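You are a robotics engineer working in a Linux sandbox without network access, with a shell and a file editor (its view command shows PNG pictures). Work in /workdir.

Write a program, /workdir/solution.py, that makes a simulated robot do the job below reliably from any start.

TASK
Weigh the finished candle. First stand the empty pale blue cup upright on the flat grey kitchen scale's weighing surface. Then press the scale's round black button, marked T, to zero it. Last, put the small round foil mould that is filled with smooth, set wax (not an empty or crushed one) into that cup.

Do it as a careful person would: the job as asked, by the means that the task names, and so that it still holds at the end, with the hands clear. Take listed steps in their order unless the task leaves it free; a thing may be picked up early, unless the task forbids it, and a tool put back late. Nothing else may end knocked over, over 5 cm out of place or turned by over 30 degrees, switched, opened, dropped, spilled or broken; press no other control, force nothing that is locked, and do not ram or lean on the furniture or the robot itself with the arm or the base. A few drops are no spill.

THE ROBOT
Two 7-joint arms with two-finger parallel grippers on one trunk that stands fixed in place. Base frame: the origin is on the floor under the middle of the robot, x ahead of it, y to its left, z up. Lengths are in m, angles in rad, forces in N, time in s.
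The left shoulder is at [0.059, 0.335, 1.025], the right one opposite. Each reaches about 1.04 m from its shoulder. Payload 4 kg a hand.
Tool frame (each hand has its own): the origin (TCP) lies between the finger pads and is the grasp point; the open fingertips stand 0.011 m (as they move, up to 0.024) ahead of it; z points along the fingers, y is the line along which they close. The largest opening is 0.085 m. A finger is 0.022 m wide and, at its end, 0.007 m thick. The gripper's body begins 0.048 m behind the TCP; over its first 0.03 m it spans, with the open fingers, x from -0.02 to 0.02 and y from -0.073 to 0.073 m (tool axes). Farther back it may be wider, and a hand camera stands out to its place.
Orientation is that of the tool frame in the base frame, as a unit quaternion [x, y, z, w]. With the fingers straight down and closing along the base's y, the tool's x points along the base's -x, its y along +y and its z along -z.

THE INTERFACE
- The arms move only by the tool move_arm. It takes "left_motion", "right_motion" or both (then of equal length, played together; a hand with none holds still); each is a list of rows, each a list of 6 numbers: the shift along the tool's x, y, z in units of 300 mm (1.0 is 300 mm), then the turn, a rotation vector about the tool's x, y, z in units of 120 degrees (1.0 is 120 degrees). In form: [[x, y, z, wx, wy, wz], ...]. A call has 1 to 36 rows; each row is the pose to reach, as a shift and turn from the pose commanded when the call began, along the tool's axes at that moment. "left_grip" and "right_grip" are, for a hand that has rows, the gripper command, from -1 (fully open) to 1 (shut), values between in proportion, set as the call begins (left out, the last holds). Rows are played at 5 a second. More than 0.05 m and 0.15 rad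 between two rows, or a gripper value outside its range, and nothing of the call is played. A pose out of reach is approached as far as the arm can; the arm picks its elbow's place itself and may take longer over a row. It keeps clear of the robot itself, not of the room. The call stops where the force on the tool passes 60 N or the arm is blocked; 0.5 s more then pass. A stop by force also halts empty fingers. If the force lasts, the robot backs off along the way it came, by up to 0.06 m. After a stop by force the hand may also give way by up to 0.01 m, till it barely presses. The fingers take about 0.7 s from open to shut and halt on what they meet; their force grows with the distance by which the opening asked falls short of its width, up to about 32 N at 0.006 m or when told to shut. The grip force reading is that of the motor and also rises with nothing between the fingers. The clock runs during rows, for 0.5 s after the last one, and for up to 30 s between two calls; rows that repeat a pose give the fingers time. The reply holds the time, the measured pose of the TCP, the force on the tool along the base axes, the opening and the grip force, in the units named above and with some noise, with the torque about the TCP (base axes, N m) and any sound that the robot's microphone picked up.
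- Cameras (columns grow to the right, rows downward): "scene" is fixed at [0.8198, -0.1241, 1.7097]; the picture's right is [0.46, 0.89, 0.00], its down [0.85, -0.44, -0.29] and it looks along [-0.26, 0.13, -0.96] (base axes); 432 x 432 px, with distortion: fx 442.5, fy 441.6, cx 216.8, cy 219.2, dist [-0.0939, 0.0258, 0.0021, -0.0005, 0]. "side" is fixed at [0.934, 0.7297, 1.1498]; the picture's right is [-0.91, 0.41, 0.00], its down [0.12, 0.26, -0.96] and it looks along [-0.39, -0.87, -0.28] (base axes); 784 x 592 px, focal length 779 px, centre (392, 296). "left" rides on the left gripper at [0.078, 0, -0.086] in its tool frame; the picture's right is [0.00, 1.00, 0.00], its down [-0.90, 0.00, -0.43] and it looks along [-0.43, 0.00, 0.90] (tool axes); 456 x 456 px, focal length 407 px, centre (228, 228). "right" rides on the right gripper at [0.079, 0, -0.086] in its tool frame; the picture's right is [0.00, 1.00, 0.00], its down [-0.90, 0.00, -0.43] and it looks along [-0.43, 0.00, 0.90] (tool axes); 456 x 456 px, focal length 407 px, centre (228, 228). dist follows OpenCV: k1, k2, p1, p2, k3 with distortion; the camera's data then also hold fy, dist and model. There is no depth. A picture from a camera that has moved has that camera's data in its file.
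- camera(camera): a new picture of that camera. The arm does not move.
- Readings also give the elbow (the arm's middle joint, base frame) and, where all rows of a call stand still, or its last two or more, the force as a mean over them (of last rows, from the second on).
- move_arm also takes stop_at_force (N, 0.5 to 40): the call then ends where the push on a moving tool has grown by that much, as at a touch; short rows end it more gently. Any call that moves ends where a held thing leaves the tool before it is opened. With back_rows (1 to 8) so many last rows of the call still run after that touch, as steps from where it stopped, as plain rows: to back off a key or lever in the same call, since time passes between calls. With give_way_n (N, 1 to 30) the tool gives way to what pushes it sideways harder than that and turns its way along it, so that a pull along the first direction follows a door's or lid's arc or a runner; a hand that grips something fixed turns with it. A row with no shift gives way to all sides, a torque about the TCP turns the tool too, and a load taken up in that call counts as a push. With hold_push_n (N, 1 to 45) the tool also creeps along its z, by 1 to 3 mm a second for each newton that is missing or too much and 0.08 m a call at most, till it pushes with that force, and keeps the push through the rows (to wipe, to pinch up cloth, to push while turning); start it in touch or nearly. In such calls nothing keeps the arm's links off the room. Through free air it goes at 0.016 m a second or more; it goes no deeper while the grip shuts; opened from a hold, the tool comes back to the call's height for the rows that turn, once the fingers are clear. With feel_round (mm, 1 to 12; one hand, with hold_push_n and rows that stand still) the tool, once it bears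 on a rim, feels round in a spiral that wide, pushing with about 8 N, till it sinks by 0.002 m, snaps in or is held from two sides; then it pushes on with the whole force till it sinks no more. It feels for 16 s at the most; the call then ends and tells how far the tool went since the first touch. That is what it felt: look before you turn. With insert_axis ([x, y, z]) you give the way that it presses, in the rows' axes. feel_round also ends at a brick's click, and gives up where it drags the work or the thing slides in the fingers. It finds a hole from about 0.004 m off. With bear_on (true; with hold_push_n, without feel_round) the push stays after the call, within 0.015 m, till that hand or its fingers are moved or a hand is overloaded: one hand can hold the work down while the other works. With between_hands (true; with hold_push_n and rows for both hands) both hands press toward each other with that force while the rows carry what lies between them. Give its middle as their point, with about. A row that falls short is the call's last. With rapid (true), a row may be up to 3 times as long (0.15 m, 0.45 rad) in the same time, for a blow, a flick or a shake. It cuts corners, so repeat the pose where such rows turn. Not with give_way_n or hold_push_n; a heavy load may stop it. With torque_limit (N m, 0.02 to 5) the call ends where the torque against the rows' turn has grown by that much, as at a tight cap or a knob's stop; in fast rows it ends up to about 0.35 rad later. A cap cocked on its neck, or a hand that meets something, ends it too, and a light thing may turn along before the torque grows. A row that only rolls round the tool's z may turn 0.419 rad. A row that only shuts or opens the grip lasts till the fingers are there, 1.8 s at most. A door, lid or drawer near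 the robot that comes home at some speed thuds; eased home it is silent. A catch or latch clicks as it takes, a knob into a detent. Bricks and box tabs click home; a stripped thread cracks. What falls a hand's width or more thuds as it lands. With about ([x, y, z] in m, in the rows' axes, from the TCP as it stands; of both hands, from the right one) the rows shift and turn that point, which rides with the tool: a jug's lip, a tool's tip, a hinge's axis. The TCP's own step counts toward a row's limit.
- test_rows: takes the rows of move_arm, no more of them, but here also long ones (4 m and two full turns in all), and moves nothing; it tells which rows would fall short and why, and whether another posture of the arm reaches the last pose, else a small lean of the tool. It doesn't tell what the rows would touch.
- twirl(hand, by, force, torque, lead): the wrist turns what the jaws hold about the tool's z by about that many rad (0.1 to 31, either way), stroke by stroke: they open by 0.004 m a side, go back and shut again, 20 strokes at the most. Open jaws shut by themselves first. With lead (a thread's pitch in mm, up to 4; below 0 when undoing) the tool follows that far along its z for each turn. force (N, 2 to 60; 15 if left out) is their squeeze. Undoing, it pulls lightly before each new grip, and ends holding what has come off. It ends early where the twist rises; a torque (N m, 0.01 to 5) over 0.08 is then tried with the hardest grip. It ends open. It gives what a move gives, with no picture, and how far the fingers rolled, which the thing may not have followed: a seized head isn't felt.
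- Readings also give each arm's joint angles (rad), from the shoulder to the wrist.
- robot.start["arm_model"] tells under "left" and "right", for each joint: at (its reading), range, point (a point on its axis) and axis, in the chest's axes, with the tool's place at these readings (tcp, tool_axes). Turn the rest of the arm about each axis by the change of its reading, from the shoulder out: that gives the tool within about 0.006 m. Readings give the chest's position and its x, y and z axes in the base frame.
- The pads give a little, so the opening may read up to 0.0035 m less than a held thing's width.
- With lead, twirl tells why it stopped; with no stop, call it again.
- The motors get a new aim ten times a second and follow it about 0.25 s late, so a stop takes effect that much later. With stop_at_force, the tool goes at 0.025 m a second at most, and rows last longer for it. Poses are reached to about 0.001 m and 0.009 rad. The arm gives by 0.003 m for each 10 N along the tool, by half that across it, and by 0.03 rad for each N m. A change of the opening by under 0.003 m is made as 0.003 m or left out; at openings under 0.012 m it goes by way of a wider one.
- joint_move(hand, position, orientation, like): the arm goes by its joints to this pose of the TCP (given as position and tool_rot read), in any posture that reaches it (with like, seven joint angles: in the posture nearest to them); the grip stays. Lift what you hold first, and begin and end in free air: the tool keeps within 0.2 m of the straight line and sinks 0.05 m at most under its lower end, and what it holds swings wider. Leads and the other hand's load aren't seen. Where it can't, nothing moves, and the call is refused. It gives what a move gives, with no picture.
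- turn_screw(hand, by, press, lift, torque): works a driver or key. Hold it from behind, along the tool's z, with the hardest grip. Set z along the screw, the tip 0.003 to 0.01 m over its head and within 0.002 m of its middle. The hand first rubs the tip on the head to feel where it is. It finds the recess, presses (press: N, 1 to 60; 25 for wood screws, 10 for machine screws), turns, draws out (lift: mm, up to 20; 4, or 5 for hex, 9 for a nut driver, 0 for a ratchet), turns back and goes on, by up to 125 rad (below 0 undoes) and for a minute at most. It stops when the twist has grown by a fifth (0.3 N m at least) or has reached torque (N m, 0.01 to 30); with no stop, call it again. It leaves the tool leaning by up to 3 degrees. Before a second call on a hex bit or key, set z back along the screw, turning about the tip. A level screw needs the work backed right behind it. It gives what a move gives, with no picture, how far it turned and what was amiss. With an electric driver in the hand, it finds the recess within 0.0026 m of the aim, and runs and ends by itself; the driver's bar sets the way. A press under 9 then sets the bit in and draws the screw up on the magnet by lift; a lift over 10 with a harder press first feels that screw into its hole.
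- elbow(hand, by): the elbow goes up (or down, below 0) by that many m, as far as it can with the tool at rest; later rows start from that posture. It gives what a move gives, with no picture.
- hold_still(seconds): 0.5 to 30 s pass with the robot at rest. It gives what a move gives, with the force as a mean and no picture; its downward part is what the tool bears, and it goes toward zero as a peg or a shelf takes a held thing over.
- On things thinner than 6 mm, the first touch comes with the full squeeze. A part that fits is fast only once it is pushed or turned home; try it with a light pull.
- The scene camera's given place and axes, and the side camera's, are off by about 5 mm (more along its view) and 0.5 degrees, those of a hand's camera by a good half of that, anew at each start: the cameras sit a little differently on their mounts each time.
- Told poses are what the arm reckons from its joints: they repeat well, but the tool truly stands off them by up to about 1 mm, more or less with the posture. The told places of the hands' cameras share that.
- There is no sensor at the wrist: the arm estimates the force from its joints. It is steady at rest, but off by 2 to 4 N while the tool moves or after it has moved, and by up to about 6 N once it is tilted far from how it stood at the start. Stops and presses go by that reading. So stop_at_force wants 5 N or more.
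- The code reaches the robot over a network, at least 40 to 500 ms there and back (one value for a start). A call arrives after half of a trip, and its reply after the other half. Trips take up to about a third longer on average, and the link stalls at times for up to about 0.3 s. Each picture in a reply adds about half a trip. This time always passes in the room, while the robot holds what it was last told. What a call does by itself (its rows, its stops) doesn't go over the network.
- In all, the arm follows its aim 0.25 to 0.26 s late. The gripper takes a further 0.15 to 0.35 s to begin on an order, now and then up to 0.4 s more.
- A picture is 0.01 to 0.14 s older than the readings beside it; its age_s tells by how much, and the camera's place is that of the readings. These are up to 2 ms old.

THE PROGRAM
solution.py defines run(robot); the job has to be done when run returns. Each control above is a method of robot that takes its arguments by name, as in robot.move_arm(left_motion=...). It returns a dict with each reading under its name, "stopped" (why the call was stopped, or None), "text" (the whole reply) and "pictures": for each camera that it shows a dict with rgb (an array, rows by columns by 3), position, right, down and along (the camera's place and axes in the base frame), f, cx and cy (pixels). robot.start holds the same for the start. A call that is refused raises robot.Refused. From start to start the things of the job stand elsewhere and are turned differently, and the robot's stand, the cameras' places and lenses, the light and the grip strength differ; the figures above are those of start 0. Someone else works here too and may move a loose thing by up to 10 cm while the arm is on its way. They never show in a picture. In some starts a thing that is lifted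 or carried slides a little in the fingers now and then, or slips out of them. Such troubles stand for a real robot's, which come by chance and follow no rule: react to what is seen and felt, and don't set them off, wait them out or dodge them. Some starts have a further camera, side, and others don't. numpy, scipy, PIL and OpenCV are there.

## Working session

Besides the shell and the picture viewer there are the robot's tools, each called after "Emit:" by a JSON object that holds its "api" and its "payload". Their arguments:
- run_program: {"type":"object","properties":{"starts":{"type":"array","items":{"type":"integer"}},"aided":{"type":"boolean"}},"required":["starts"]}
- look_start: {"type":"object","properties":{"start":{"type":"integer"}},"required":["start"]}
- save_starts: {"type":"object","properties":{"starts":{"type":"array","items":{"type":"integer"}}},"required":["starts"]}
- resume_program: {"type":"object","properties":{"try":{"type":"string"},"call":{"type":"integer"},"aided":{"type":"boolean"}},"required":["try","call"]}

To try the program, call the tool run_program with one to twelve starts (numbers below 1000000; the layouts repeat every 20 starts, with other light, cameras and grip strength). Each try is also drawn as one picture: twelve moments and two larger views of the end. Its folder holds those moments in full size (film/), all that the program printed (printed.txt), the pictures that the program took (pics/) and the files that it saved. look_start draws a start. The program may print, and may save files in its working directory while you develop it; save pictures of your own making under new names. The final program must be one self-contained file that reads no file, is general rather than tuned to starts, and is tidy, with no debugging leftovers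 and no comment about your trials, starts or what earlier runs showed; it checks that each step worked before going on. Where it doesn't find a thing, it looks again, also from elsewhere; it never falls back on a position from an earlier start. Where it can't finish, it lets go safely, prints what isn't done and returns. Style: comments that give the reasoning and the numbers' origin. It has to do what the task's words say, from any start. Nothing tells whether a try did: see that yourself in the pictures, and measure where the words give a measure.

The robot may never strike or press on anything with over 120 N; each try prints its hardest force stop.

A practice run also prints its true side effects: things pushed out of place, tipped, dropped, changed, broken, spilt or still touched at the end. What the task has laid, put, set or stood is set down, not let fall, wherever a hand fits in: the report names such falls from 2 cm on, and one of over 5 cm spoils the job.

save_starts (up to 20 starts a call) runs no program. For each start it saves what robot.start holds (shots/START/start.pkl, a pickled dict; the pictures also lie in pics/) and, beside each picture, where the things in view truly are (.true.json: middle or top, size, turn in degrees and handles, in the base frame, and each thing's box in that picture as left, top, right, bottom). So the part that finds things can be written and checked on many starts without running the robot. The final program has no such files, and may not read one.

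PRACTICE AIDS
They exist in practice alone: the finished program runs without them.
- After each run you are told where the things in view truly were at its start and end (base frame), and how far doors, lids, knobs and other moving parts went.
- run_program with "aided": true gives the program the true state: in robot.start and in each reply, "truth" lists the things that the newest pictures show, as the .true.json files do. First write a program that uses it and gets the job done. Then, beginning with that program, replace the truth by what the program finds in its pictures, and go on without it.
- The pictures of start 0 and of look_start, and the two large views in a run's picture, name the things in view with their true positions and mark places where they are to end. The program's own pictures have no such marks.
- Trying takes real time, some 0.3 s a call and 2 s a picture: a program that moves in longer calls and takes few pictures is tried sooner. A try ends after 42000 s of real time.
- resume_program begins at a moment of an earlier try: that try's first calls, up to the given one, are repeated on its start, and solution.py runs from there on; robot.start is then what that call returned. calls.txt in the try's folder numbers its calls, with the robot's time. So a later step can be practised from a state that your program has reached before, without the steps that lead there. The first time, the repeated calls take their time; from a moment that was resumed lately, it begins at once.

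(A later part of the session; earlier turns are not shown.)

```bash
cd /workdir && wc -l src/*.py && cat src/p1_head.py src/p3_hand.py
```

```text
  100 src/p1_head.py
  309 src/p2_vision.py
  146 src/p3_hand.py
  337 src/p4_job.py
  892 total
"""Weigh the candle: cup onto the scale, press T, wax-filled mould into the cup.

The fixed camera gives rough places. Every place that a hand acts on is then
measured from close by with that hand's camera, which is first calibrated
against its own fingertips. After each step the program looks at what is really
on the scale and does whichever step is due, so that a moved or slipped thing
leads to a repeat of the step.

Lengths are in m, angles in rad, forces in N; places are in the base frame.
"""
import math
from collections import namedtuple

import cv2
import numpy as np
from scipy.optimize import least_squares
from scipy.spatial.transform import Rotation

UP = np.array([0.0, 0.0, 1.0])

# ---- The things' own dimensions ----
CUP_R, CUP_H, CUP_FLOOR = 0.040, 0.060, 0.004  # rim radius, height, floor thickness
CUP_TAPER = 0.13                               # radius lost for each m of depth
MOULD_R, MOULD_H = 0.0195, 0.014
WAX_R, WAX_H = 0.0175, 0.0125    # mean radius and height of the mould's crimped edge
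SCALE_HALF, SCALE_H = np.array([0.110, 0.085]), 0.018
# On the scale's top, from its middle: away from the display, and to the left.
PAN_AT, PAN_HALF = np.array([0.018, 0.0]), 0.070
BUTTON_AT, BUTTON_R, BUTTON_H = np.array([-0.086, -0.055]), 0.009, 0.003
DISPLAY_AT, DISPLAY_HALF = np.array([-0.086, 0.0]), np.array([0.012, 0.030])
BENCH_HEIGHT = 0.76  # usual for a workbench; only seeds the measurement of it

# ---- The robot's dimensions ----
FULL_OPENING = 0.085
PAD_HALF_WIDTH = 0.011
# Behind its last 11 mm a finger is backed by a holder: 12.5 mm thick in all.
FINGER_END, FINGER_THICK = 0.011, 0.0125
CAMERA_AT = np.array([0.078, 0.0, -0.086])     # hand camera, in the tool frame
CAMERA_ALONG = np.array([-0.43, 0.0, 0.903])
TOP_DOWN_LEAN = 0.44  # leaning this far, the hand camera looks straight down
MOST_LEAN = 0.8       # any more, and the gripper's body nears the cup's rim
WRIST_BACK = 0.31     # from the TCP back to the wrist joint
ARM_SPAN = 0.72       # shoulder to wrist, 15 mm short of a straight elbow


def unit(angle):
    """Level unit vector(s) at this heading."""
    return np.stack([np.cos(angle), np.sin(angle), np.zeros_like(angle, float)], -1)


def level_distance(a, b):
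    return float(np.hypot(a[0] - b[0], a[1] - b[1]))


def tip_ahead(opening):
    """How far the fingertips stand ahead of the TCP.

    Each finger swings on a 57.5 mm link, whose end lies 37 mm out and 44 mm
    ahead of its pivot when fully open; the tips are then 10 mm ahead.
    """
    out = 0.037 - (FULL_OPENING - opening) / 2
    return 0.010 - 0.044 + math.sqrt(0.0575 ** 2 - out ** 2)


def box_corners(xs, ys, zs):
    return np.array([[x, y, z] for x in xs for y in ys for z in zs])


# The gripper's body and its camera, in the tool frame.
HAND_BOXES = (box_corners((-0.03, 0.03), (-0.06, 0.06), (-0.048, -0.09)),
              box_corners((0.055, 0.10), (-0.022, 0.022), (-0.075, -0.115)))


def finger_boxes(opening):
    """Corners (tool frame) of boxes round each pad, holder and linkage."""
    inner, tip = opening / 2, tip_ahead(opening)
    for side in (-1, 1):
        for half_x, thick, start, end in ((PAD_HALF_WIDTH, 0.0075, 0.0, 0.038),
                                          (0.008, FINGER_THICK, 0.006, 0.042),
                                          (0.016, 0.034, 0.038, 0.065)):
            yield box_corners((-half_x, half_x), (side * inner, side * (inner + thick)),
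                              (tip - start, tip - end))


class Scale(namedtuple("Scale", "centre yaw")):
    """The middle of the scale's top, and the heading away from its display."""

    def point(self, at):
        at = np.asarray(at)
        return (self.centre + at[..., :1] * unit(self.yaw)
                + at[..., 1:] * unit(self.yaw + math.pi / 2))

    def local(self, place):
        offset = np.asarray(place) - self.centre
        return np.stack([offset @ unit(self.yaw), offset @ unit(self.yaw + math.pi / 2)], -1)

    def covers(self, place, margin=0.0):
        return np.all(np.abs(self.local(place)) < SCALE_HALF + margin, axis=-1)




# ======================================================================
# Moving
# ======================================================================

class Upset(Exception):
    """A step went wrong; a fresh look will tell how to go on."""


def downward(heading, lean):
    """Tool axes with the tips leaning toward `heading` and the camera on that far side.

    The fingers close along a level line, so an upright round thing stays upright.
    """
    x = unit(heading) * math.cos(lean) + UP * math.sin(lean)
    z = unit(heading) * math.sin(lean) - UP * math.cos(lean)
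    return np.column_stack([x, np.cross(z, x), z])


class Hand:
    """One arm with its gripper and camera, moved in base-frame terms."""

    def __init__(self, robot, side):
        self.robot, self.side, self.reply = robot, side, robot.start
        model = robot.start["arm_model"][side]
        self.shoulder = robot.start["chest position"] + model["point"][1] @ np.array(robot.start["chest axes"])
        self.roll_sense = np.sign(np.dot(model["axis"][6], model["tool_axes"][2]))
        self.asked = FULL_OPENING
        self.mount, self.neutral = None, 0.02
        self.prepare(robot.start["pictures"][side])

    def reading(self, name):
        return np.array(self.reply[f"{self.side}_{name}"])

    @property
    def position(self):
        return self.reading("position")

    @property
    def rotation(self):
        return Rotation.from_quat(self.reading("tool_rot")).as_matrix()

    @property
    def opening(self):
        return float(self.reading("opening"))

    def holds(self):
        """Empty fingers reach the opening asked to within 0.6 mm."""
        return self.opening > self.asked + 0.0012

    def prepare(self, picture):
        """A view with the mount's error taken out and the fingers masked."""
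        view = View(picture, self.neutral)
        self.neutral = view.neutral
        if self.mount is None and self.opening > FULL_OPENING - 0.002:
            self.mount = measure_mount(view, self.position, self.rotation, self.opening)
        if self.mount is not None:
            view.origin, view.axes = view.remounted(self.mount)
        for box in finger_boxes(self.opening):
            view.hide(self.position + box @ self.rotation.T)
        return view

    def look(self):
        return self.prepare(self.robot.camera(camera=self.side)["pictures"][self.side])

    def play(self, rows, opening=None, **stops):
        """Play rows of tool-frame shifts (m) and turns (rad); tells why they stopped early."""
        order = {f"{self.side}_motion": (np.array(rows) / ([0.3] * 3 + [math.radians(120)] * 3)).tolist()}
        if opening is not None:
            self.asked = opening
            order[f"{self.side}_grip"] = 1 - 2 * opening / FULL_OPENING
        self.reply = self.robot.move_arm(**order, **stops)
        return self.reply["stopped"]

    def grip(self, opening):
        self.play(np.zeros((3, 6)), opening)

    def nudge(self, shift):
        """A step from the pose last commanded, so that steps add up against resistance."""
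        return self.play([[*(shift @ self.rotation), 0, 0, 0]])

    def glide(self, position, rotation, step, opening=None, **stops):
        """One straight move, eased in and out, of at most `step` a row."""
        shift = (position - self.position) @ self.rotation
        turn = Rotation.from_matrix(self.rotation.T @ rotation).as_rotvec()
        # Easing makes the middle rows 1.5 times the mean. A call has 36 rows, of
        # which the last two stand still to let the arm catch up.
        count = 1.5 * max(np.linalg.norm(shift) / step, np.linalg.norm(turn) / 0.12)
        count = int(np.clip(math.ceil(count), 1, 34))
        phase = np.minimum(np.arange(1, count + 3) / count, 1)
        return self.play(np.outer(phase ** 2 * (3 - 2 * phase), [*shift, *turn]), opening, **stops)

    def go(self, position, rotation=None, step=0.04, opening=None, within=0.003, **stops):
        """Move through free air and make sure of having arrived."""
        rotation = self.rotation if rotation is None else rotation
        for _ in range(3):
            stopped = self.glide(position, rotation, step, opening, **stops)
            if stopped:
                raise Upset(f"the move was stopped: {stopped}")
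            if np.linalg.norm(position - self.position) < within:
                return
            opening = None
        if np.linalg.norm(position - self.position) > within + 0.002:
            raise Upset("the hand doesn't reach its place")

    def back_off(self, distance, step=0.02, opening=None):
        """Withdraw along the fingers: that never needs more reach."""
        self.go(self.position - distance * self.rotation[:, 2], step=step, opening=opening, within=0.01)

    def heading_to(self, place):
        """Straight out from the shoulder, along which a lean adds most reach."""
        return math.atan2(*(place - self.shoulder)[1::-1])

    def lean_for(self, heading, place):
        """The lean that gives a view from straight above, or more if the reach needs it."""
        lean = TOP_DOWN_LEAN
        while lean < MOST_LEAN and np.linalg.norm(
                place - WRIST_BACK * downward(heading, lean)[:, 2] - self.shoulder) > ARM_SPAN:
            lean += 0.02
        return lean

    def facing(self, place):
        heading = self.heading_to(place)
        return downward(heading, self.lean_for(heading, place))

    def look_from_above(self, place, distance):
        """Open the fingers and centre the camera on `place` from this far."""
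        rotation = self.facing(place)
        self.go(place - rotation @ (CAMERA_AT + distance * CAMERA_ALONG), rotation,
                opening=FULL_OPENING, within=0.02)
        return self.look()

    def turn_camera_outward(self):
        """Half a roll, toward the middle of the last joint's range.

        On the near side the camera would dip toward the table as the hand leans.
        """
        if self.rotation[0, 0] < 0:
            roll = -math.pi * self.roll_sense * np.sign(self.reading("joint angles")[6])
            self.play([[0, 0, 0, 0, 0, roll * k / 11] for k in range(1, 12)])

    def park(self):
        """Hang in front of the own shoulder, short of the table and off the fixed camera's view of it."""
        place = self.shoulder + [0.29, 0.12 * np.sign(self.shoulder[1]), 0.08]
        self.go(place, downward(0.0 if self.rotation[0, 0] > 0 else math.pi, 0.0), within=0.05)
```

```bash
cd /workdir && cat src/p2_vision.py
```

```text
# ======================================================================
# Seeing
# ======================================================================

def log_colours(rgb):
    """Redness and blueness as log ratios, which shade and exposure don't change."""
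    r, g, b = np.moveaxis(np.log(rgb + 4.0), -1, 0)
    return r - g, b - (r + g) / 2


def sample(image, pixels):
    """Bilinear values at pixel places (the first pixel's middle is 0.5, 0.5)."""
    places = np.asarray(pixels, np.float32) - 0.5
    return cv2.remap(image, places[..., 0], places[..., 1], cv2.INTER_LINEAR,
                     borderMode=cv2.BORDER_CONSTANT, borderValue=0)


class View:
    """One picture with its camera's geometry."""

    def __init__(self, picture, neutral=0.02):
        self.rgb = picture["rgb"].astype(np.float32)
        self.origin = np.array(picture["position"], float)
        self.axes = np.column_stack([picture[k] for k in ("right", "down", "along")])
        self.focal = np.array([picture["f"], picture.get("fy", picture["f"])])
        self.middle = np.array([picture["cx"], picture["cy"]])
        self.distortion = picture.get("dist")
        self.usable = np.zeros(self.rgb.shape[:2], np.float32)
        self.usable[2:-2, 2:-2] = 1
        self.grey = self.rgb.mean(axis=2)
        self.redness, blueness = log_colours(cv2.GaussianBlur(self.rgb, (0, 0), 1.0))
        # The pink table is the white balance: grey things are 0.10 bluer than it.
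        # After that, pink reads -0.10, the scale and foil 0, cup and wax 0.12 to 0.16.
        table = (self.redness > 0.25) & (blueness > -0.22) & (self.grey > 70)
        self.neutral = float(np.median(blueness[table])) + 0.10 if table.mean() > 0.03 else neutral
        self.blueness = blueness - self.neutral

    def project(self, points, mount=None):
        """Pixels of base-frame points; `mount` is a correction to try out."""
        origin, axes = (self.origin, self.axes) if mount is None else self.remounted(mount)
        seen = (np.asarray(points) - origin) @ axes
        depth = np.maximum(seen[..., 2], 1e-3)
        x, y = seen[..., 0] / depth, seen[..., 1] / depth
        if self.distortion is not None:
            k1, k2, p1, p2, k3 = self.distortion
            r2 = np.minimum(x * x + y * y, 1.5)  # the polynomial folds back far outside
            gain = 1 + r2 * (k1 + r2 * (k2 + r2 * k3))
            x, y = (x * gain + 2 * p1 * x * y + p2 * (r2 + 2 * x * x),
                    y * gain + p1 * (r2 + 2 * y * y) + 2 * p2 * x * y)
        return np.stack([x, y], -1) * self.focal + self.middle

    def remounted(self, mount):
        """The camera shifted along its own axes by mount[:3] and rolled by mount[3]."""
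        roll = Rotation.from_rotvec([0, 0, mount[3]]).as_matrix()
        return self.origin + self.axes @ mount[:3], self.axes @ roll

    def hide(self, points):
        """Leave out the part of the picture that this convex body covers."""
        hull = cv2.convexHull(np.clip(self.project(points), -5000, 5000).astype(np.int32))
        cv2.fillConvexPoly(self.usable, hull, 0)
        cv2.polylines(self.usable, [hull], True, 0, 3)

    def plan(self, centre, half, step):
        """Points of a level square round `centre`, and their pixels."""
        ticks = np.arange(-half, half + step / 2, step)
        x, y = np.meshgrid(ticks, ticks)
        points = centre + np.stack([x, y, np.zeros_like(x)], -1)
        return points, self.project(points)

    def at_height(self, point, height):
        """Where the line of sight through `point` has this height."""
        return self.origin + (point - self.origin) * (height - self.origin[2]) / (point[2] - self.origin[2])


def fit_outline(view, image, outline, start, reaches, least_step):
    """Fit a shape's parameters to the edges where `image` falls off outward.

    `outline(parameters)` gives pixels on the shape and pixels just outside them.
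    Each pass looks for the edge within its reach (pixels) of the outline, then
    solves robustly. Returns the parameters and the share of the outline that
    has an edge on it, or None if too little of it shows.
    """
    parameters = np.array(start, float)
    for reach in reaches:
        pixels, outside = outline(parameters)
        normals = outside - pixels
        normals /= np.linalg.norm(normals, axis=1, keepdims=True)
        ticks = np.arange(-reach - 1.5, reach + 1.51, 0.25)
        rays = pixels[:, None] + ticks[:, None] * normals[:, None]
        along = 1.2 * normals[:, None, ::-1] * [1, -1]
        profiles = sum(sample(image, rays + k * along) for k in (-1, 0, 1)) / 3
        profiles = cv2.GaussianBlur(profiles, (9, 1), 2)
        fall = profiles[:, :-12] - profiles[:, 12:]  # over 3 pixels: lenses blur that much
        fall[sample(view.usable, rays[:, 6:-6]) < 0.99] = 0
        found = fall.max(axis=1) > least_step
        if found.sum() < 0.25 * len(found):
            return None
        edges = pixels + ticks[6:-6][fall.argmax(axis=1), None] * normals

        def misfit(values):
            return ((outline(values)[0] - edges) * normals).sum(axis=1)[found]

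        parameters = least_squares(misfit, parameters, loss="cauchy", f_scale=max(0.7, reach / 5),
                                   x_scale=0.001, max_nfev=30).x
    return parameters, float((np.abs(misfit(parameters)) < max(1.2, reaches[-1] / 2)).sum() / len(found))


def finger_edges(opening):
    """Points on the pads' dark edges as the hand camera sees them, and points just outside."""
    tip, near, far = tip_ahead(opening), PAD_HALF_WIDTH, -0.0092  # the rubber is narrower
    face, seam, back = opening / 2 - 0.0004, opening / 2 + 0.002, opening / 2 + 0.0071
    lines = (((near, face + 0.001, tip - 0.001), (near, face + 0.006, tip - 0.001), (0, 0, 1)),
             ((0.006, face, tip), (-0.006, face, tip), (0, -1, 0)),
             ((far, face, tip - 0.007), (far, face, tip - 0.030), (0, -1, 0)),
             # The pad's light grey side, against the rubber and against the holder.
             ((near, seam, tip - 0.005), (near, seam, tip - 0.033), (0, 1, 0)),
             ((near, back, tip - 0.014), (near, back, tip - 0.028), (0, -1, 0)))
    points, outward = [], []
    for side in (-1, 1):
        for first, last, normal in lines:
            points.append(np.linspace(first, last, 10) * [1, side, 1])
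            outward.append(np.tile(np.multiply(normal, [1, side, 1]), (10, 1)))
    return np.vstack(points), np.vstack(points) + 0.001 * np.vstack(outward)


def measure_mount(view, tcp, rotation, opening):
    """The hand camera's error on its mount, from where the open fingers show.

    The told place is about 3 mm off, while cup and fingers have 2 mm of play.
    A small tilt is taken up as a shift, which is exact at the fingers' distance.
    """
    points, outside = (tcp + p @ rotation.T for p in finger_edges(opening))
    normals = view.project(outside) - view.project(points)
    normals *= 2 / np.linalg.norm(normals, axis=1, keepdims=True)
    # A coarse search over four times the expected shift, then a fit.
    across, deep = np.arange(-0.0102, 0.0103, 0.0006), np.arange(-0.015, 0.0151, 0.0015)
    shifts = box_corners(across, across, deep)
    pixels = view.project(points[::2] - (shifts @ view.axes.T)[:, None])
    contrast = sample(view.grey, pixels + normals[::2]) - sample(view.grey, pixels - normals[::2])
    best = shifts[np.tanh(contrast / 25).sum(axis=1).argmax()]
    fit = fit_outline(view, -view.grey, lambda m: (view.project(points, m), view.project(outside, m)),
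                      [*best, 0], (4, 3.5), 12)
    return fit[0] if fit and fit[1] > 0.75 else None


def find_discs(view, likeness, centre, half, radius, least):
    """Level discs of this radius near `centre`, best first, as (score, place).

    `likeness` is an image from 0 to 1; a disc is like inside and unlike round it.
    """
    step = radius / 8
    points, pixels = view.plan(centre, half + 1.4 * radius, step)
    usable = sample(view.usable, pixels) > 0.99
    like = sample(likeness, pixels)
    score, count = np.zeros_like(like), np.zeros_like(like)
    headings = unit(np.arange(24) * math.pi / 12)[:, 1::-1]
    for heading in headings:
        inner, outer = (tuple(-np.rint(heading * k * radius / step).astype(int)) for k in (0.78, 1.28))
        both = np.roll(usable, inner, (0, 1)) & np.roll(usable, outer, (0, 1))
        score += both * np.roll(like, inner, (0, 1)) * (1 - np.roll(like, outer, (0, 1)))
        count += both
    # Up to 40 % of a disc may be hidden without costing it anything.
    score = cv2.GaussianBlur(score / np.maximum(count, 0.6 * len(headings)), (0, 0), 0.8)
    score[np.abs(points - centre).max(axis=2) > half] = 0
    peaks = (score == cv2.dilate(score, np.ones((9, 9), np.uint8))) & (score > least)
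    return sorted(zip(score[peaks], points[peaks]), key=lambda peak: -peak[0])[:6]


def fit_circle(view, image, centre, radius, least_step, reach, free_height=False):
    """The level circle's middle that fits the edges within `reach` (m) of it."""
    spokes = unit(np.arange(72) * math.pi / 36)

    def middle(values):
        return values if free_height else np.append(values, centre[2])

    def outline(values):
        return tuple(view.project(middle(values) + r * spokes) for r in (radius, radius + 0.001))

    pixels_per_m = view.focal[0] / np.linalg.norm(centre - view.origin)
    last = max(2.5, reach * pixels_per_m / 3)
    fit = fit_outline(view, image, outline, centre if free_height else centre[:2],
                      (max(last, reach * pixels_per_m), 1.5 * last, last), least_step)
    return fit and (middle(fit[0]), fit[1])


def pale_blue(view):
    return np.clip((view.blueness - 0.025) / 0.055, 0, 1)


def blue_edges(view):
    """Falls off from cup or wax to the pink table and to the grey scale alike."""
    return view.rgb[..., 2] - 0.75 * view.rgb[..., 0]


def roughness(view, centre, radius):
    """Fine contrast within a disc: crumpled foil glitters, set wax doesn't."""
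    points, pixels = view.plan(centre, radius, 0.0005)
    light = np.log(sample(view.grey, pixels) + 10)
    inside = (np.linalg.norm(points - centre, axis=2) < radius) & (sample(view.usable, pixels) > 0.99)
    detail = light - cv2.GaussianBlur(light, (0, 0), 3)
    return float(detail[inside].std()) if inside.sum() > 50 else math.nan


def see_cup(view, near, half):
    """The middle of the upright cup's rim, within `half` of `near` and about as high.

    The rim's known width gives its height, which also tells it from other discs.
    """
    for _, rough in find_discs(view, pale_blue(view), near, half, CUP_R, 0.4):
        fit = fit_circle(view, blue_edges(view), rough, CUP_R, 5, 0.008, free_height=True)
        if fit and fit[1] > 0.4 and abs(fit[0][2] - near[2]) < 0.03:
            return fit[0]
    return None


def see_mould(view, near, half):
    """The middle of the wax's top, within `half` of `near` and at its height."""
    for _, rough in find_discs(view, pale_blue(view), near, half, WAX_R, 0.5):
        fit = fit_circle(view, view.blueness, rough, WAX_R, 0.03, 0.005)
        if fit and fit[1] > 0.4 and roughness(view, fit[0], 0.65 * WAX_R) < 0.06:
            return fit[0]
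    return None


def cup_holds_mould(view, rim):
    """The empty cup's floor is plain; the mould's foil edge glitters on it."""
    return roughness(view, rim + (CUP_FLOOR + WAX_H - CUP_H) * UP, 0.024) > 0.05


def spot_scale(view, near, half):
    """The scale, roughly and either way round: a slab of its size amid the pink."""
    step = 0.003
    points, pixels = view.plan(near, half, step)
    slab = ((sample(view.redness, pixels) < 0.17) & (sample(view.usable, pixels) > 0.99)).astype(np.uint8)
    slab = cv2.morphologyEx(slab, cv2.MORPH_CLOSE, np.ones((3, 3), np.uint8))
    # Rolling a 0.10 m disc round inside it drops the cup and other neighbours.
    slab = cv2.morphologyEx(slab, cv2.MORPH_OPEN, cv2.getStructuringElement(cv2.MORPH_ELLIPSE, (33, 33)))
    found = []
    for contour in cv2.findContours(slab, cv2.RETR_EXTERNAL, cv2.CHAIN_APPROX_NONE)[0]:
        (column, row), sides, angle = cv2.minAreaRect(contour)
        sizes = (np.sort(sides)[::-1] + 1) * step / (2 * SCALE_HALF)
        filled = cv2.contourArea(contour) / max(sides[0] * sides[1], 1)
        if filled > 0.85 and abs(sizes[0] / sizes[1] - 1) < 0.1 and abs(sizes.mean() - 1) < 0.2:
            centre = points[0, 0] + [column * step, row * step, 0]
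            # It looks larger by as much as it is nearer than assumed.
            centre = view.origin + (centre - view.origin) / sizes.mean()
            yaw = math.radians(angle + (90 if sides[0] < sides[1] else 0))
            found.append((np.abs(sizes - 1).sum(), Scale(centre, yaw)))
    return min(found, key=lambda f: f[0])[1] if found else None


def see_button(view, near):
    """The middle of the black button's top, within a few mm of `near`."""
    _, pixels = view.plan(near, 0.018, 0.002)
    around = max(float(np.median(sample(view.grey, pixels))), 1.0)
    dark = np.clip((0.85 - view.grey / around) / 0.25, 0, 1)
    for _, rough in find_discs(view, dark, near, 0.008, BUTTON_R, 0.45):
        fit = fit_circle(view, -view.grey, rough, BUTTON_R, 8, 0.002)
        if fit and fit[1] > 0.5:
            return fit[0]
    return None


def see_scale(view, near):
    """The scale's top from its four sides; the button tells which end is which."""
    rough = spot_scale(view, near, 0.3)
    if rough is None:
        return None
    ticks, ones = np.linspace(-0.7, 0.7, 20), np.ones(20)  # short of the round corners
    sides = np.vstack([np.column_stack(pair) for pair in
                       ((ones, ticks), (-ones, ticks), (ticks, ones), (ticks, -ones))])

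    def outline(values):
        scale = Scale(values[:3], values[3])
        return tuple(view.project(scale.point(sides * SCALE_HALF + grow * np.trunc(sides)))
                     for grow in (0, 0.001))

    fit = fit_outline(view, -view.redness, outline, [*rough.centre, rough.yaw], (10, 4, 2.5), 0.06)
    if fit is None or fit[1] < 0.6:
        return None
    for turn in (0, math.pi):
        scale = Scale(fit[0][:3], fit[0][3] + turn)
        if see_button(view, scale.point(BUTTON_AT) + BUTTON_H * UP) is not None:
            return scale
    return None




def reads_zero(view, scale):
    """Whether the display says "0 g"; None where glare or a finger makes it unreadable."""
    step = 0.0004
    down, across = (np.arange(half - 0.0012, 0.0012 - half, -step) for half in DISPLAY_HALF)
    pixels = view.project(scale.point(DISPLAY_AT + np.stack(np.meshgrid(down, across, indexing="ij"), -1)))
    light = cv2.GaussianBlur(sample(view.grey, pixels), (0, 0), 1)
    ink, paper, brightest = np.percentile(light, [3, 60, 98])
    if sample(view.usable, pixels).min() < 0.99 or ink > 0.7 * paper or brightest > 1.35 * paper:
        return None
    contours, nesting = cv2.findContours((light < (ink + paper) / 2).astype(np.uint8),
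                                         cv2.RETR_CCOMP, cv2.CHAIN_APPROX_SIMPLE)
    boxes = [cv2.boundingRect(contour) for contour in contours]
    # Characters are 15 mm tall. Only a 0 has a hole of over half its height.
    characters = sorted((box, i) for i, box in enumerate(boxes)
                        if nesting[0, i, 3] < 0 and box[3] * step > 0.010)
    if len(characters) < 2:
        return None
    (_, _, _, height), first = characters[0]
    return len(characters) == 2 and any(box[3] > 0.55 * height for i, box in enumerate(boxes)
                                        if nesting[0, i, 3] == first)
```

```bash
cd /workdir && cat src/p4_job.py; cat dev/mk.sh dev/tap.py dev/rp.py dev/lg.py dev/pv.py
```

```text
# ======================================================================
# The job
# ======================================================================

# `see` finds the circle of this radius that lies `top` above the thing's foot.
# `narrow` is the opening in which the fingers come down round it, `hold` the
# one asked for to hold it: just under its width, as both things are flimsy.
Thing = namedtuple("Thing", "name see radius top narrow hold")
CUP = Thing("cup", see_cup, CUP_R, CUP_H, FULL_OPENING, 0.073)
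MOULD = Thing("wax-filled mould", see_mould, WAX_R, WAX_H, 0.052, 0.036)

TOUCH = 8.0           # the force reading wanders by up to 4 N while the arm moves
CARRY_GAP = 0.016     # a carried thing passes this far above the scale's top
MOULD_TIP_H = 0.0085  # fingertips above the mould's foot: high, so that it reaches deep into the cup
HOLDER_DEPTH = 0.017  # at this depth the cup's taper leaves the finger holders 1 mm a side


class Job:
    def __init__(self, robot):
        self.robot = robot
        self.hands = [Hand(robot, side) for side in ("left", "right")]
        self.hand = None
        self.scale = None
        self.table = BENCH_HEIGHT
        self.table_measured = False
        self.last_seen = {}
        self.cup = None  # the middle of its rim, while it stands on the weighing surface
        self.tared = self.filled = False

    # ---- Finding things ----

    def scene(self):
        return View(self.robot.camera(camera="scene")["pictures"]["scene"])

    def support(self, place):
        """The height of what a thing at this place stands on."""
        return self.table + (SCALE_H if self.scale.covers(place) else 0.0)

    def scene_hints(self, view, thing):
        centre = np.array([*self.scale.centre[:2], self.table + thing.top])
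        return [place for _, place in find_discs(view, pale_blue(view), centre, 0.5, thing.radius, 0.45)]

    def begin(self):
        """Clear the fixed camera's view, and take the hand on the side where the things stand."""
        for hand in self.hands:
            hand.park()
        ahead = np.array([0.65, 0.0, BENCH_HEIGHT + SCALE_H])  # the middle of what the arms reach
        view = self.scene()
        self.scale = spot_scale(view, ahead, 0.7) or Scale(ahead, 0.0)
        self.last_seen = {thing.name: place for thing in (CUP, MOULD)
                          for place in self.scene_hints(view, thing)[:1]}
        on_left = sum(place[1] - self.scale.centre[1] for place in self.last_seen.values()) >= 0
        self.hand = self.hands[0 if on_left else 1]
        self.hand.turn_camera_outward()

    def sweep(self, height):
        """Places that tile the reachable table for the hand camera."""
        for x, ys in ((0.58, (-0.3, -0.1, 0.1, 0.3)), (0.76, (0.3, 0.1, -0.1, -0.3))):
            for y in ys:
                place = np.array([x, y, height])
                if level_distance(place, self.hand.shoulder) < 0.92:
                    yield place

    def views_of_scale(self):
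        """Views from above in which the scale is measured anew; glare moves with the camera."""
        offsets = np.array([[-0.02, 0, 0], [-0.02, 0.06, 0], [-0.07, 0, 0], [-0.02, -0.06, 0]])
        for place in [*(self.scale.centre + offsets), *self.sweep(self.scale.centre[2])]:
            view = self.hand.look_from_above(place, 0.37)
            scale = see_scale(view, place)
            if scale is not None:
                if not self.table_measured:
                    self.table = scale.centre[2] - SCALE_H
                self.scale = scale
                yield view

    def spot(self, thing, view, near, half):
        """The thing's place in this view, whether it stands on the table or on the scale."""
        place = thing.see(view, np.array([*near[:2], self.support(near) + thing.top]), half)
        if place is not None and self.support(place) != self.support(near):
            near = view.at_height(place, self.support(place) + thing.top)
            place = thing.see(view, near, 0.01)
        if place is not None:
            self.last_seen[thing.name] = place
        return place

    def hints(self, thing):
        """Where to look for it: where it last was, what the fixed camera offers, everywhere."""
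        if thing.name in self.last_seen:
            yield self.last_seen[thing.name]
        self.hand.park()
        yield from self.scene_hints(self.scene(), thing)[:3]
        yield from self.sweep(self.table + thing.top)

    def find(self, thing):
        for hint in self.hints(thing):
            if level_distance(hint, self.hand.shoulder) < 0.98:
                place = self.spot(thing, self.hand.look_from_above(hint, 0.32), hint, 0.15)
                if place is not None:
                    return place
        raise Upset(f"the {thing.name} isn't to be seen")

    def inspect(self):
        """Look at the scale and note which steps hold at present."""
        for view in self.views_of_scale():
            rim = see_cup(view, self.scale.point(PAN_AT) + CUP_H * UP, 0.10)
            if rim is None or np.abs(self.scale.local(rim) - PAN_AT).max() > PAN_HALF - CUP_R:
                self.cup, self.tared, self.filled = None, False, False
                return
            self.cup = self.last_seen[CUP.name] = rim
            self.zero = reads_zero(view, self.scale)
            self.filled = cup_holds_mould(view, rim)
            if self.zero is not None:
                return
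        raise Upset("the scale isn't to be seen")

    # ---- Picking up ----

    def grasp_point(self, thing, place, rotation):
        if thing is CUP:
            # The pads then cover the rim and the top 2 cm of the wall.
            return place + 0.010 * rotation[:, 2]
        return place + (MOULD_TIP_H - WAX_H) * UP - tip_ahead(2 * MOULD_R) * rotation[:, 2]

    def room(self, thing, place, rotation):
        """The least gap between the hand at this grasp and the scale or the cup on it."""
        corners = np.array([*finger_boxes(thing.narrow), *HAND_BOXES])
        between = (corners[:, :, None] + corners[:, None]) / 2  # corners and points midway between them
        points = self.grasp_point(thing, place, rotation) + between.reshape(-1, 3) @ rotation.T
        gaps = [np.ones(len(points))]
        if not self.scale.covers(place):
            beside = (np.abs(self.scale.local(points)) - SCALE_HALF).max(axis=1)
            gaps.append(np.maximum(beside, points[:, 2] - self.table - SCALE_H))
        if thing is MOULD:
            above = points[:, 2] - self.cup[2]
            beside = np.hypot(*(points - self.cup).T[:2]) - CUP_R - CUP_TAPER * np.minimum(above, 0)
            gaps.append(np.maximum(beside, above))
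        return np.min(gaps)

    def choose_grip(self, thing, place):
        """The grip nearest to straight out from the shoulder that leaves the hand room."""
        hand, pan = self.hand, self.scale.point(PAN_AT) + 0.10 * UP
        least_lean = hand.lean_for(hand.heading_to(pan), pan)
        choices = []
        for swing in np.arange(-1.5, 1.51, 0.15):
            heading = hand.heading_to(place) + swing
            lean = max(least_lean, hand.lean_for(heading, place + 0.02 * UP))
            rotation = downward(heading, lean)
            if lean < MOST_LEAN:
                merit = min(self.room(thing, place, rotation), 0.008) - 0.001 * abs(swing) - 0.01 * lean
                choices.append((merit, lean, rotation))
        if not choices:
            raise Upset(f"the {thing.name} is out of reach")
        return max(choices, key=lambda choice: choice[0])[1:]

    def pick(self, thing):
        """Grip it; returns its place and the hand's lean."""
        hand, place = self.hand, self.find(thing)
        lean, rotation = self.choose_grip(thing, place)
        # Hover and correct until two close looks agree: it may be pushed meanwhile.
        for look in range(8):
            hand.go(self.grasp_point(thing, place, rotation) - 0.06 * rotation[:, 2], rotation)
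            seen = self.spot(thing, hand.look(), place, 0.06)
            if seen is None or level_distance(seen, place) > 0.025:
                raise Upset(f"the {thing.name} has been moved")
            shift, place = level_distance(seen, place), seen
            if look > 0 and shift < 0.0015:
                break
        else:
            raise Upset(f"the {thing.name} doesn't stand still")
        if thing is CUP:
            # Its rim, seen from 0.15 m, is the best measure of the table's height.
            self.table += place[2] - CUP_H - self.support(place)
            self.table_measured = True
        hand.go(self.grasp_point(thing, place, rotation), rotation, 0.01, thing.narrow,
                within=0.0008, stop_at_force=TOUCH)
        seen = self.spot(thing, hand.look(), place, 0.02)
        if seen is None or level_distance(seen, place) > 0.003:
            raise Upset(f"the {thing.name} isn't between the fingers")
        hand.grip(thing.hold)
        if not hand.holds():
            raise Upset(f"the fingers missed the {thing.name}")
        self.held = thing
        return seen, lean

    def carry(self, position, rotation=None, step=0.025, **options):
        """Move with a thing in the hand, noting where to look for it if it's lost."""
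        try:
            self.hand.go(position, rotation, step, **options)
        finally:
            self.last_seen[self.held.name] = self.hand.position * [1, 1, 0] + (self.table + self.held.top) * UP
        if not self.hand.holds():
            raise Upset(f"the {self.held.name} slipped out")

    # ---- The three steps ----

    def stand_cup(self):
        hand = self.hand
        rim, lean = self.pick(CUP)
        goal = np.array([*self.scale.point(PAN_AT)[:2], self.table + SCALE_H + CUP_H])
        rim_in_hand = (rim - hand.position) @ hand.rotation
        self.carry(hand.position - (goal[2] + CARRY_GAP - rim[2]) / math.cos(lean) * hand.rotation[:, 2], step=0.01)
        rotation = downward(hand.heading_to(goal), lean)
        self.carry(goal + CARRY_GAP * UP - rotation @ rim_in_hand, rotation)
        hand.look()
        # Too little force arises to feel the foot land, so go 1.5 mm past that:
        # the tapered cup then merely rides up in the fingers.
        hand.glide(goal - 0.0015 * UP - rotation @ rim_in_hand, rotation, 0.004, stop_at_force=TOUCH)
        hand.grip(FULL_OPENING)
        self.held = None
        self.last_seen[CUP.name] = goal
        hand.back_off(0.07, 0.015)

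    def press_tare(self):
        hand, button = self.hand, self.scale.point(BUTTON_AT)
        button[2] = self.table + SCALE_H + BUTTON_H
        rotation = hand.facing(button + 0.03 * UP)
        # The leaning fingers touch with the near corner of their tips.
        corner = rotation @ [0.002 - PAD_HALF_WIDTH, 0, tip_ahead(0.0)]
        hand.go(button - corner - 0.05 * rotation[:, 2], rotation)
        seen = see_button(hand.look(), button)
        if seen is None:
            raise Upset("the button isn't to be seen")
        hand.grip(0.0)
        hand.go(seen - corner + 0.004 * UP, rotation, 0.015, within=0.001)
        # It clicks halfway down its 2 mm. The arm yields 0.3 mm for each N, so
        # a 1 mm step adds 3 N at most, and 2.5 mm more press it gently home.
        at_rest = hand.reading("ft_force")[2]
        for _ in range(24):
            if hand.nudge(-0.001 * UP) or hand.reading("ft_force")[2] - at_rest > 45:
                break
            if "click" in str(hand.reply.get("heard")):
                hand.nudge(-0.0025 * UP)
                break
        hand.go(hand.position + 0.02 * UP, step=0.01, within=0.03)
        hand.back_off(0.07)
        self.inspect()
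        self.tared = self.cup is not None and self.zero
        if not self.tared:
            raise Upset("the display doesn't read zero")

    def put_mould(self):
        hand = self.hand
        wax, lean = self.pick(MOULD)
        foot_below_tcp = hand.position[2] - (wax[2] - WAX_H)
        low = self.table + SCALE_H + CARRY_GAP + foot_below_tcp
        high = self.cup[2] + CARRY_GAP + foot_below_tcp
        self.carry(hand.position - (low - hand.position[2]) / math.cos(lean) * hand.rotation[:, 2], step=0.01)
        # Stay low, where a slip does no harm, till the hand's side nears the cup.
        rotation = downward(hand.heading_to(self.cup), lean)
        distance = level_distance(hand.position, self.cup)
        if distance > 0.15:
            near = self.cup + (hand.position - self.cup) * 0.14 / distance
            self.carry(np.array([*near[:2], low]), rotation)
            self.carry(np.array([*near[:2], high]), step=0.02)
        else:
            self.carry(hand.position - (high - low) / math.cos(lean) * hand.rotation[:, 2], step=0.02)

        def release_point(rim):
            # Leaning, the holders come nearest to the rim behind them: hence 2 mm forward.
            holder = rim - HOLDER_DEPTH * UP + 0.0035 * unit(hand.heading_to(self.cup))
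            return holder - (tip_ahead(2 * MOULD_R) - FINGER_END) * rotation[:, 2]

        def above(point, height):
            return point - (height - point[2]) / math.cos(lean) * rotation[:, 2]

        for look in range(6):
            self.carry(above(release_point(self.cup), high), rotation, within=0.001)
            rim = see_cup(hand.look(), self.cup, 0.02)
            if rim is None:
                raise Upset("the cup has been moved")
            shift, self.cup = level_distance(rim, self.cup), rim
            if look > 0 and shift < 0.001:
                break
        self.carry(above(release_point(self.cup), release_point(self.cup)[2] + 0.008), rotation, 0.01, within=0.0007)
        hand.glide(release_point(self.cup), rotation, 0.004, stop_at_force=TOUCH)
        for play in (0.002, 0.003, 0.004, 0.006):
            # Open by just 1 mm a side. Closing again tells whether it has gone,
            # and frees the holders, which might otherwise lift the cup.
            hand.grip(2 * MOULD_R + play)
            hand.grip(MOULD.hold)
            if not hand.holds():
                break
            hand.nudge(-0.003 * rotation[:, 2])
        else:
            raise Upset("the fingers can't open in the cup")
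        self.held = None
        hand.grip(0.028)
        hand.back_off(0.07, 0.012)

    # ---- The whole ----

    def let_go(self):
        """Set down whatever the hand still holds, and rise clear."""
        hand = self.hand
        if self.held is not None and hand.holds():
            hand.glide(hand.position - 0.1 * UP, hand.rotation, 0.005, stop_at_force=5)
        hand.grip(max(hand.opening, self.held.narrow if self.held else 0.0) if hand.holds() else hand.asked)
        self.held = None
        lack = self.table + 0.13 - hand.position[2]
        if lack > 0:
            hand.glide(hand.position + lack / hand.rotation[2, 2] * hand.rotation[:, 2], hand.rotation, 0.02)

    def not_done(self):
        steps = ((self.cup is not None, "standing the cup on the scale"), (self.tared, "zeroing the scale"),
                 (self.filled, "putting the mould into the cup"))
        return [step for done, step in steps if not done]

    def work(self):
        self.held = None
        self.begin()
        fresh = False
        for _ in range(14):
            try:
                if not fresh:
                    self.inspect()
                fresh = False
                if not self.not_done():
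                    break
                if self.cup is None:
                    self.stand_cup()
                elif not self.tared:
                    self.press_tare()
                    fresh = True
                else:
                    self.put_mould()
            except Upset as upset:
                print(f"Looking again, as {upset}.")
                self.let_go()
        self.hand.park()


def run(robot):
    job = Job(robot)
    job.work()
    print("Not done: " + "; ".join(job.not_done()) + "." if job.not_done() else "Done.")
#!/bin/bash
# mk.sh [dev [extra.py]]
cd /workdir; cat src/p1_head.py src/p2_vision.py src/p3_hand.py src/p4_job.py > solution.py
if [ "$1" = dev ]; then cat $2 dev/tap.py >> solution.py < /dev/null; fi
python -m pyflakes solution.py 2>/dev/null; python -c "import ast;ast.parse(open('solution.py').read())"; wc -l solution.py


# ---------------- development wrapper ----------------
import pickle as _pickle, sys as _sys, traceback as _tb
_run = run
class _Tap:
    def __init__(s, robot):
        s.r = robot; s.start = robot.start; s.Refused = robot.Refused; s.log = [('start', {}, robot.start)]
    def __getattr__(s, name):
        f = getattr(s.r, name)
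        def call(**k):
            fr = _sys._getframe(1); st = []
            while fr and fr.f_code.co_name != 'run':
                if fr.f_code.co_name not in ('play', 'glide', 'call'): st.append(fr.f_code.co_name)
                fr = fr.f_back
            tag = '/'.join(st[::-1][1:])
            r = f(**k); s.log.append((tag, k, r))
            if name == 'move_arm':
                h = 'left' if 'left_motion' in k else 'right'
                g = k.get(h + '_grip')
                print(f"{len(s.log)-1:3d} t{r['clock']:.1f} {tag} {h[0]} n{len(k[h+'_motion'])} p{r[h+'_position']} F{r[h+'_ft_force']} w{r[h+'_opening']} {r[h+'_finger_force']}",
                      '' if g is None else f'ask {(1-g)*0.0425:.4f}', r['stopped'] or '', r.get('heard') or '')
            else:
                t = r.get('truth') or []
                if isinstance(t, dict): t = t['things']
                print(f"{len(s.log)-1:3d} {tag} {name} {k}", *[(x['name'][:8], x['centre'], x['tilt']) for x in t if x['name'] in ('weighing cup', 'wax-filled foil mould')])
            return r
        return call
def _spy(name):
    f = globals()[name]
    def g(*a, **k):
        r = f(*a, **k); print('      ', name, np.round(r, 4) if isinstance(r, (np.ndarray, float)) else (np.round(r.centre, 4), round(r.yaw, 3)) if isinstance(r, Scale) else r); return r
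    globals()[name] = g
for _n in ('see_cup', 'see_mould', 'see_scale', 'see_button', 'reads_zero', 'roughness', 'measure_mount'): _spy(_n)
CUP = CUP._replace(see=see_cup); MOULD = MOULD._replace(see=see_mould)
def run(robot):
    t = _Tap(robot)
    import io, contextlib
    buf = io.StringIO()
    with contextlib.redirect_stdout(buf):
        try: _run(t)
        except Exception: _tb.print_exc(file=_sys.stdout)
    _pickle.dump(t.log, open('log.pkl', 'wb')); open('trace.txt', 'w').write(buf.getvalue())
    print(*[l[:170] for l in buf.getvalue().splitlines() if not l[:4].strip().isdigit() and not l.startswith('    ') or 'left the tool' in l or 'thud' in l], sep='\n')
import sys,pickle,json,time,glob,os,numpy as np,cv2
sys.path.insert(0,'/workdir/dev')
exec(''.join(open(f'/workdir/src/{p}.py').read() for p in ('p1_head','p2_vision','p3_hand','p4_job')))
from sheet import sheet
np.set_printoptions(linewidth=200,suppress=True,precision=2)
class Fake: pass
def things(r):
    t=r.get('truth') or []
    if isinstance(t,dict): t=t['things']
    return {x['name']:x for x in t}
def views(run):
    log=pickle.load(open(f'/workdir/runs/{run}/log.pkl','rb')); f=Fake(); f.start=log[0][2]
    hands={}; last=f.start
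    for i,(tag,k,r) in enumerate(log):
        if 'left_position' in r: last=r
        c=k.get('camera')
        if c in('left','right'):
            if c not in hands: hands[c]=Hand(f,c)
            h=hands[c]; h.reply=last
            yield i,tag,h.prepare(r['pictures'][c]),things(r),h
def bgr(v): return np.ascontiguousarray(v.rgb[:,:,::-1].astype('uint8'))
def gray3(a,lo,hi): return cv2.cvtColor((np.clip((a-lo)/(hi-lo),0,1)*255).astype('uint8'),cv2.COLOR_GRAY2BGR)
import pickle,sys,numpy as np
run=sys.argv[1]; a,b=int(sys.argv[2]),int(sys.argv[3])
log=pickle.load(open(f'runs/{run}/log.pkl','rb'))
for i,(tag,k,r) in list(enumerate(log))[a:b]:
    t=r.get('truth') or []
    if isinstance(t,dict): t=t['things']
    h='right' if 'right_motion' in k else 'left'
    g=k.get(h+'_grip')
    print(i,r.get('clock'),tag[-25:],r.get(h+'_position'),r.get(h+'_ft_force'),r.get(h+'_opening'),r.get(h+'_finger_force'),None if g is None else round((1-g)*0.0425,4),r.get('heard') or '',r.get('stopped') or '',*[(x['name'][:3],x['centre'],x['tilt']) if 'tilt' in x else x.get('now') for x in t if x['name'] in ('weighing cup','wax-filled foil mould','kitchen scale tare button')])
exec(open('/workdir/dev/rp.py').read())
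run=sys.argv[1]; a,b=int(sys.argv[2]),int(sys.argv[3]); ims=[]
for i,tag,v,th,h in views(run):
    if a<=i<b:
        im=bgr(v); cv2.putText(im,f'{i} {tag[-38:]}',(3,14),0,0.5,(0,255,255),1); ims.append(im)
sheet(ims[:16],'/workdir/dev/z.png',4,400)
```

```bash
cd /workdir && ls runs dev && cat dev/slide.py && grep -n "left the tool\|thud" runs/009_start{0,4,6}/trace.txt | cut -c1-260
```

```text
dev:
build.sh
cal.pkl
col.py
e1.py
e2.py
e3.py
e4.py
fz.py
lg.py
lib.py
m_left_0.png
m_left_1.png
m_right_0.png
m_right_1.png
m_scene_0.png
m_scene_1.png
m_side_0.png
m_side_1.png
mk.sh
mont.py
prof.py
pv.py
rp.py
sheet.py
slide.py
summ.py
t_c5.py
t_cal.py
t_cal2.py
t_cal3.py
t_cal4.py
t_d.py
t_f.py
t_h.py
t_n.py
t_scene.py
t_v.py
tap.py
vt.py
z.png
z2.png

runs:
002_start0
003_start4
004_start4
005_start4
005_start6
008_start1
008_start2
008_start3
009_start0
009_start10
009_start4
009_start5
009_start6
009_start7
009_start8
009_start9
exec(open('/workdir/dev/rp.py').read())
for run in sys.argv[1:]:
    run=os.path.basename(run.rstrip('/'))
    log=pickle.load(open(f'/workdir/runs/{run}/log.pkl','rb')); out=run
    for i,(tag,k,r) in enumerate(log):
        if 'left_position' not in r or i==0: continue
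        h='right' if 'right_motion' in k else 'left'
        if tag.endswith('pick/grip') or 'carry' in tag:
            n='weighing cup' if 'stand_cup' in tag else 'wax-filled foil mould'; t=things(r).get(n)
            if not t: continue
            rel=(np.array(t['centre'])-r[h+'_position'])@Rotation.from_quat(r[h+'_tool_rot']).as_matrix()*1000
            if tag.endswith('pick/grip'): r0=rel; out+=f"\n   {n[:3]} {i} f{r[h+'_finger_force']} {rel.round(0)}:"
            elif np.linalg.norm(rel-r0)>1.8 or t['tilt']>2: out+=f" [{i} d{(rel-r0).round(0)} t{t['tilt']} f{r[h+'_finger_force']}]"; r0=rel
            else: out+=' .'
    print(out)
runs/009_start0/trace.txt:79: 50 t84.8 put_mould/carry/go l n12 p[0.7384, 0.0394, 0.8265] F[-0.6, 1.3, -0.1] w0.036 0.1  stopped in row 10 (left hand): the held thing left the tool; the commanded pose is now the measured one 
runs/009_start0/trace.txt:80:Looking again, as the move was stopped: stopped in row 10 (left hand): the held thing left the tool; the commanded pose is now the measured one.
runs/009_start4/trace.txt:77: 48 t81.6 put_mould/carry/go l n8 p[0.6918, 0.1875, 0.826] F[-0.1, 2.0, -1.4] w0.0364 0.1  stopped in row 8 (left hand): the held thing left the tool; the commanded pose is now the measured one 
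runs/009_start4/trace.txt:78:Looking again, as the move was stopped: stopped in row 8 (left hand): the held thing left the tool; the commanded pose is now the measured one.
runs/009_start4/trace.txt:106: 63 t105.8 put_mould/carry/go l n12 p[0.7093, 0.0843, 0.8266] F[0.0, 0.2, 1.0] w0.036 0.1  stopped in row 7 (left hand): the held thing left the tool; the commanded pose is now the measured one 
runs/009_start4/trace.txt:107:Looking again, as the move was stopped: stopped in row 7 (left hand): the held thing left the tool; the commanded pose is now the measured one.
runs/009_start4/trace.txt:135: 78 t128.6 put_mould/carry/go l n10 p[0.7101, 0.0589, 0.8261] F[-0.3, 2.2, -1.0] w0.036 0.0  stopped in row 6 (left hand): the held thing left the tool; the commanded pose is now the measured one 
runs/009_start4/trace.txt:136:Looking again, as the move was stopped: stopped in row 6 (left hand): the held thing left the tool; the commanded pose is now the measured one.
runs/009_start6/trace.txt:76: 47 t78.0 put_mould/carry/go l n8 p[0.7591, 0.1468, 0.8265] F[0.7, -0.9, 2.9] w0.0364 0.1  stopped in row 7 (left hand): the held thing left the tool; the commanded pose is now the measured one 
runs/009_start6/trace.txt:77:Looking again, as the move was stopped: stopped in row 7 (left hand): the held thing left the tool; the commanded pose is now the measured one.
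runs/009_start6/trace.txt:105: 62 t100.1 put_mould/carry/go l n6 p[0.7386, 0.0868, 0.8272] F[0.5, 0.1, 1.9] w0.0356 0.1  stopped in row 5 (left hand): the held thing left the tool; the commanded pose is now the measured one 
runs/009_start6/trace.txt:106:Looking again, as the move was stopped: stopped in row 5 (left hand): the held thing left the tool; the commanded pose is now the measured one.
```

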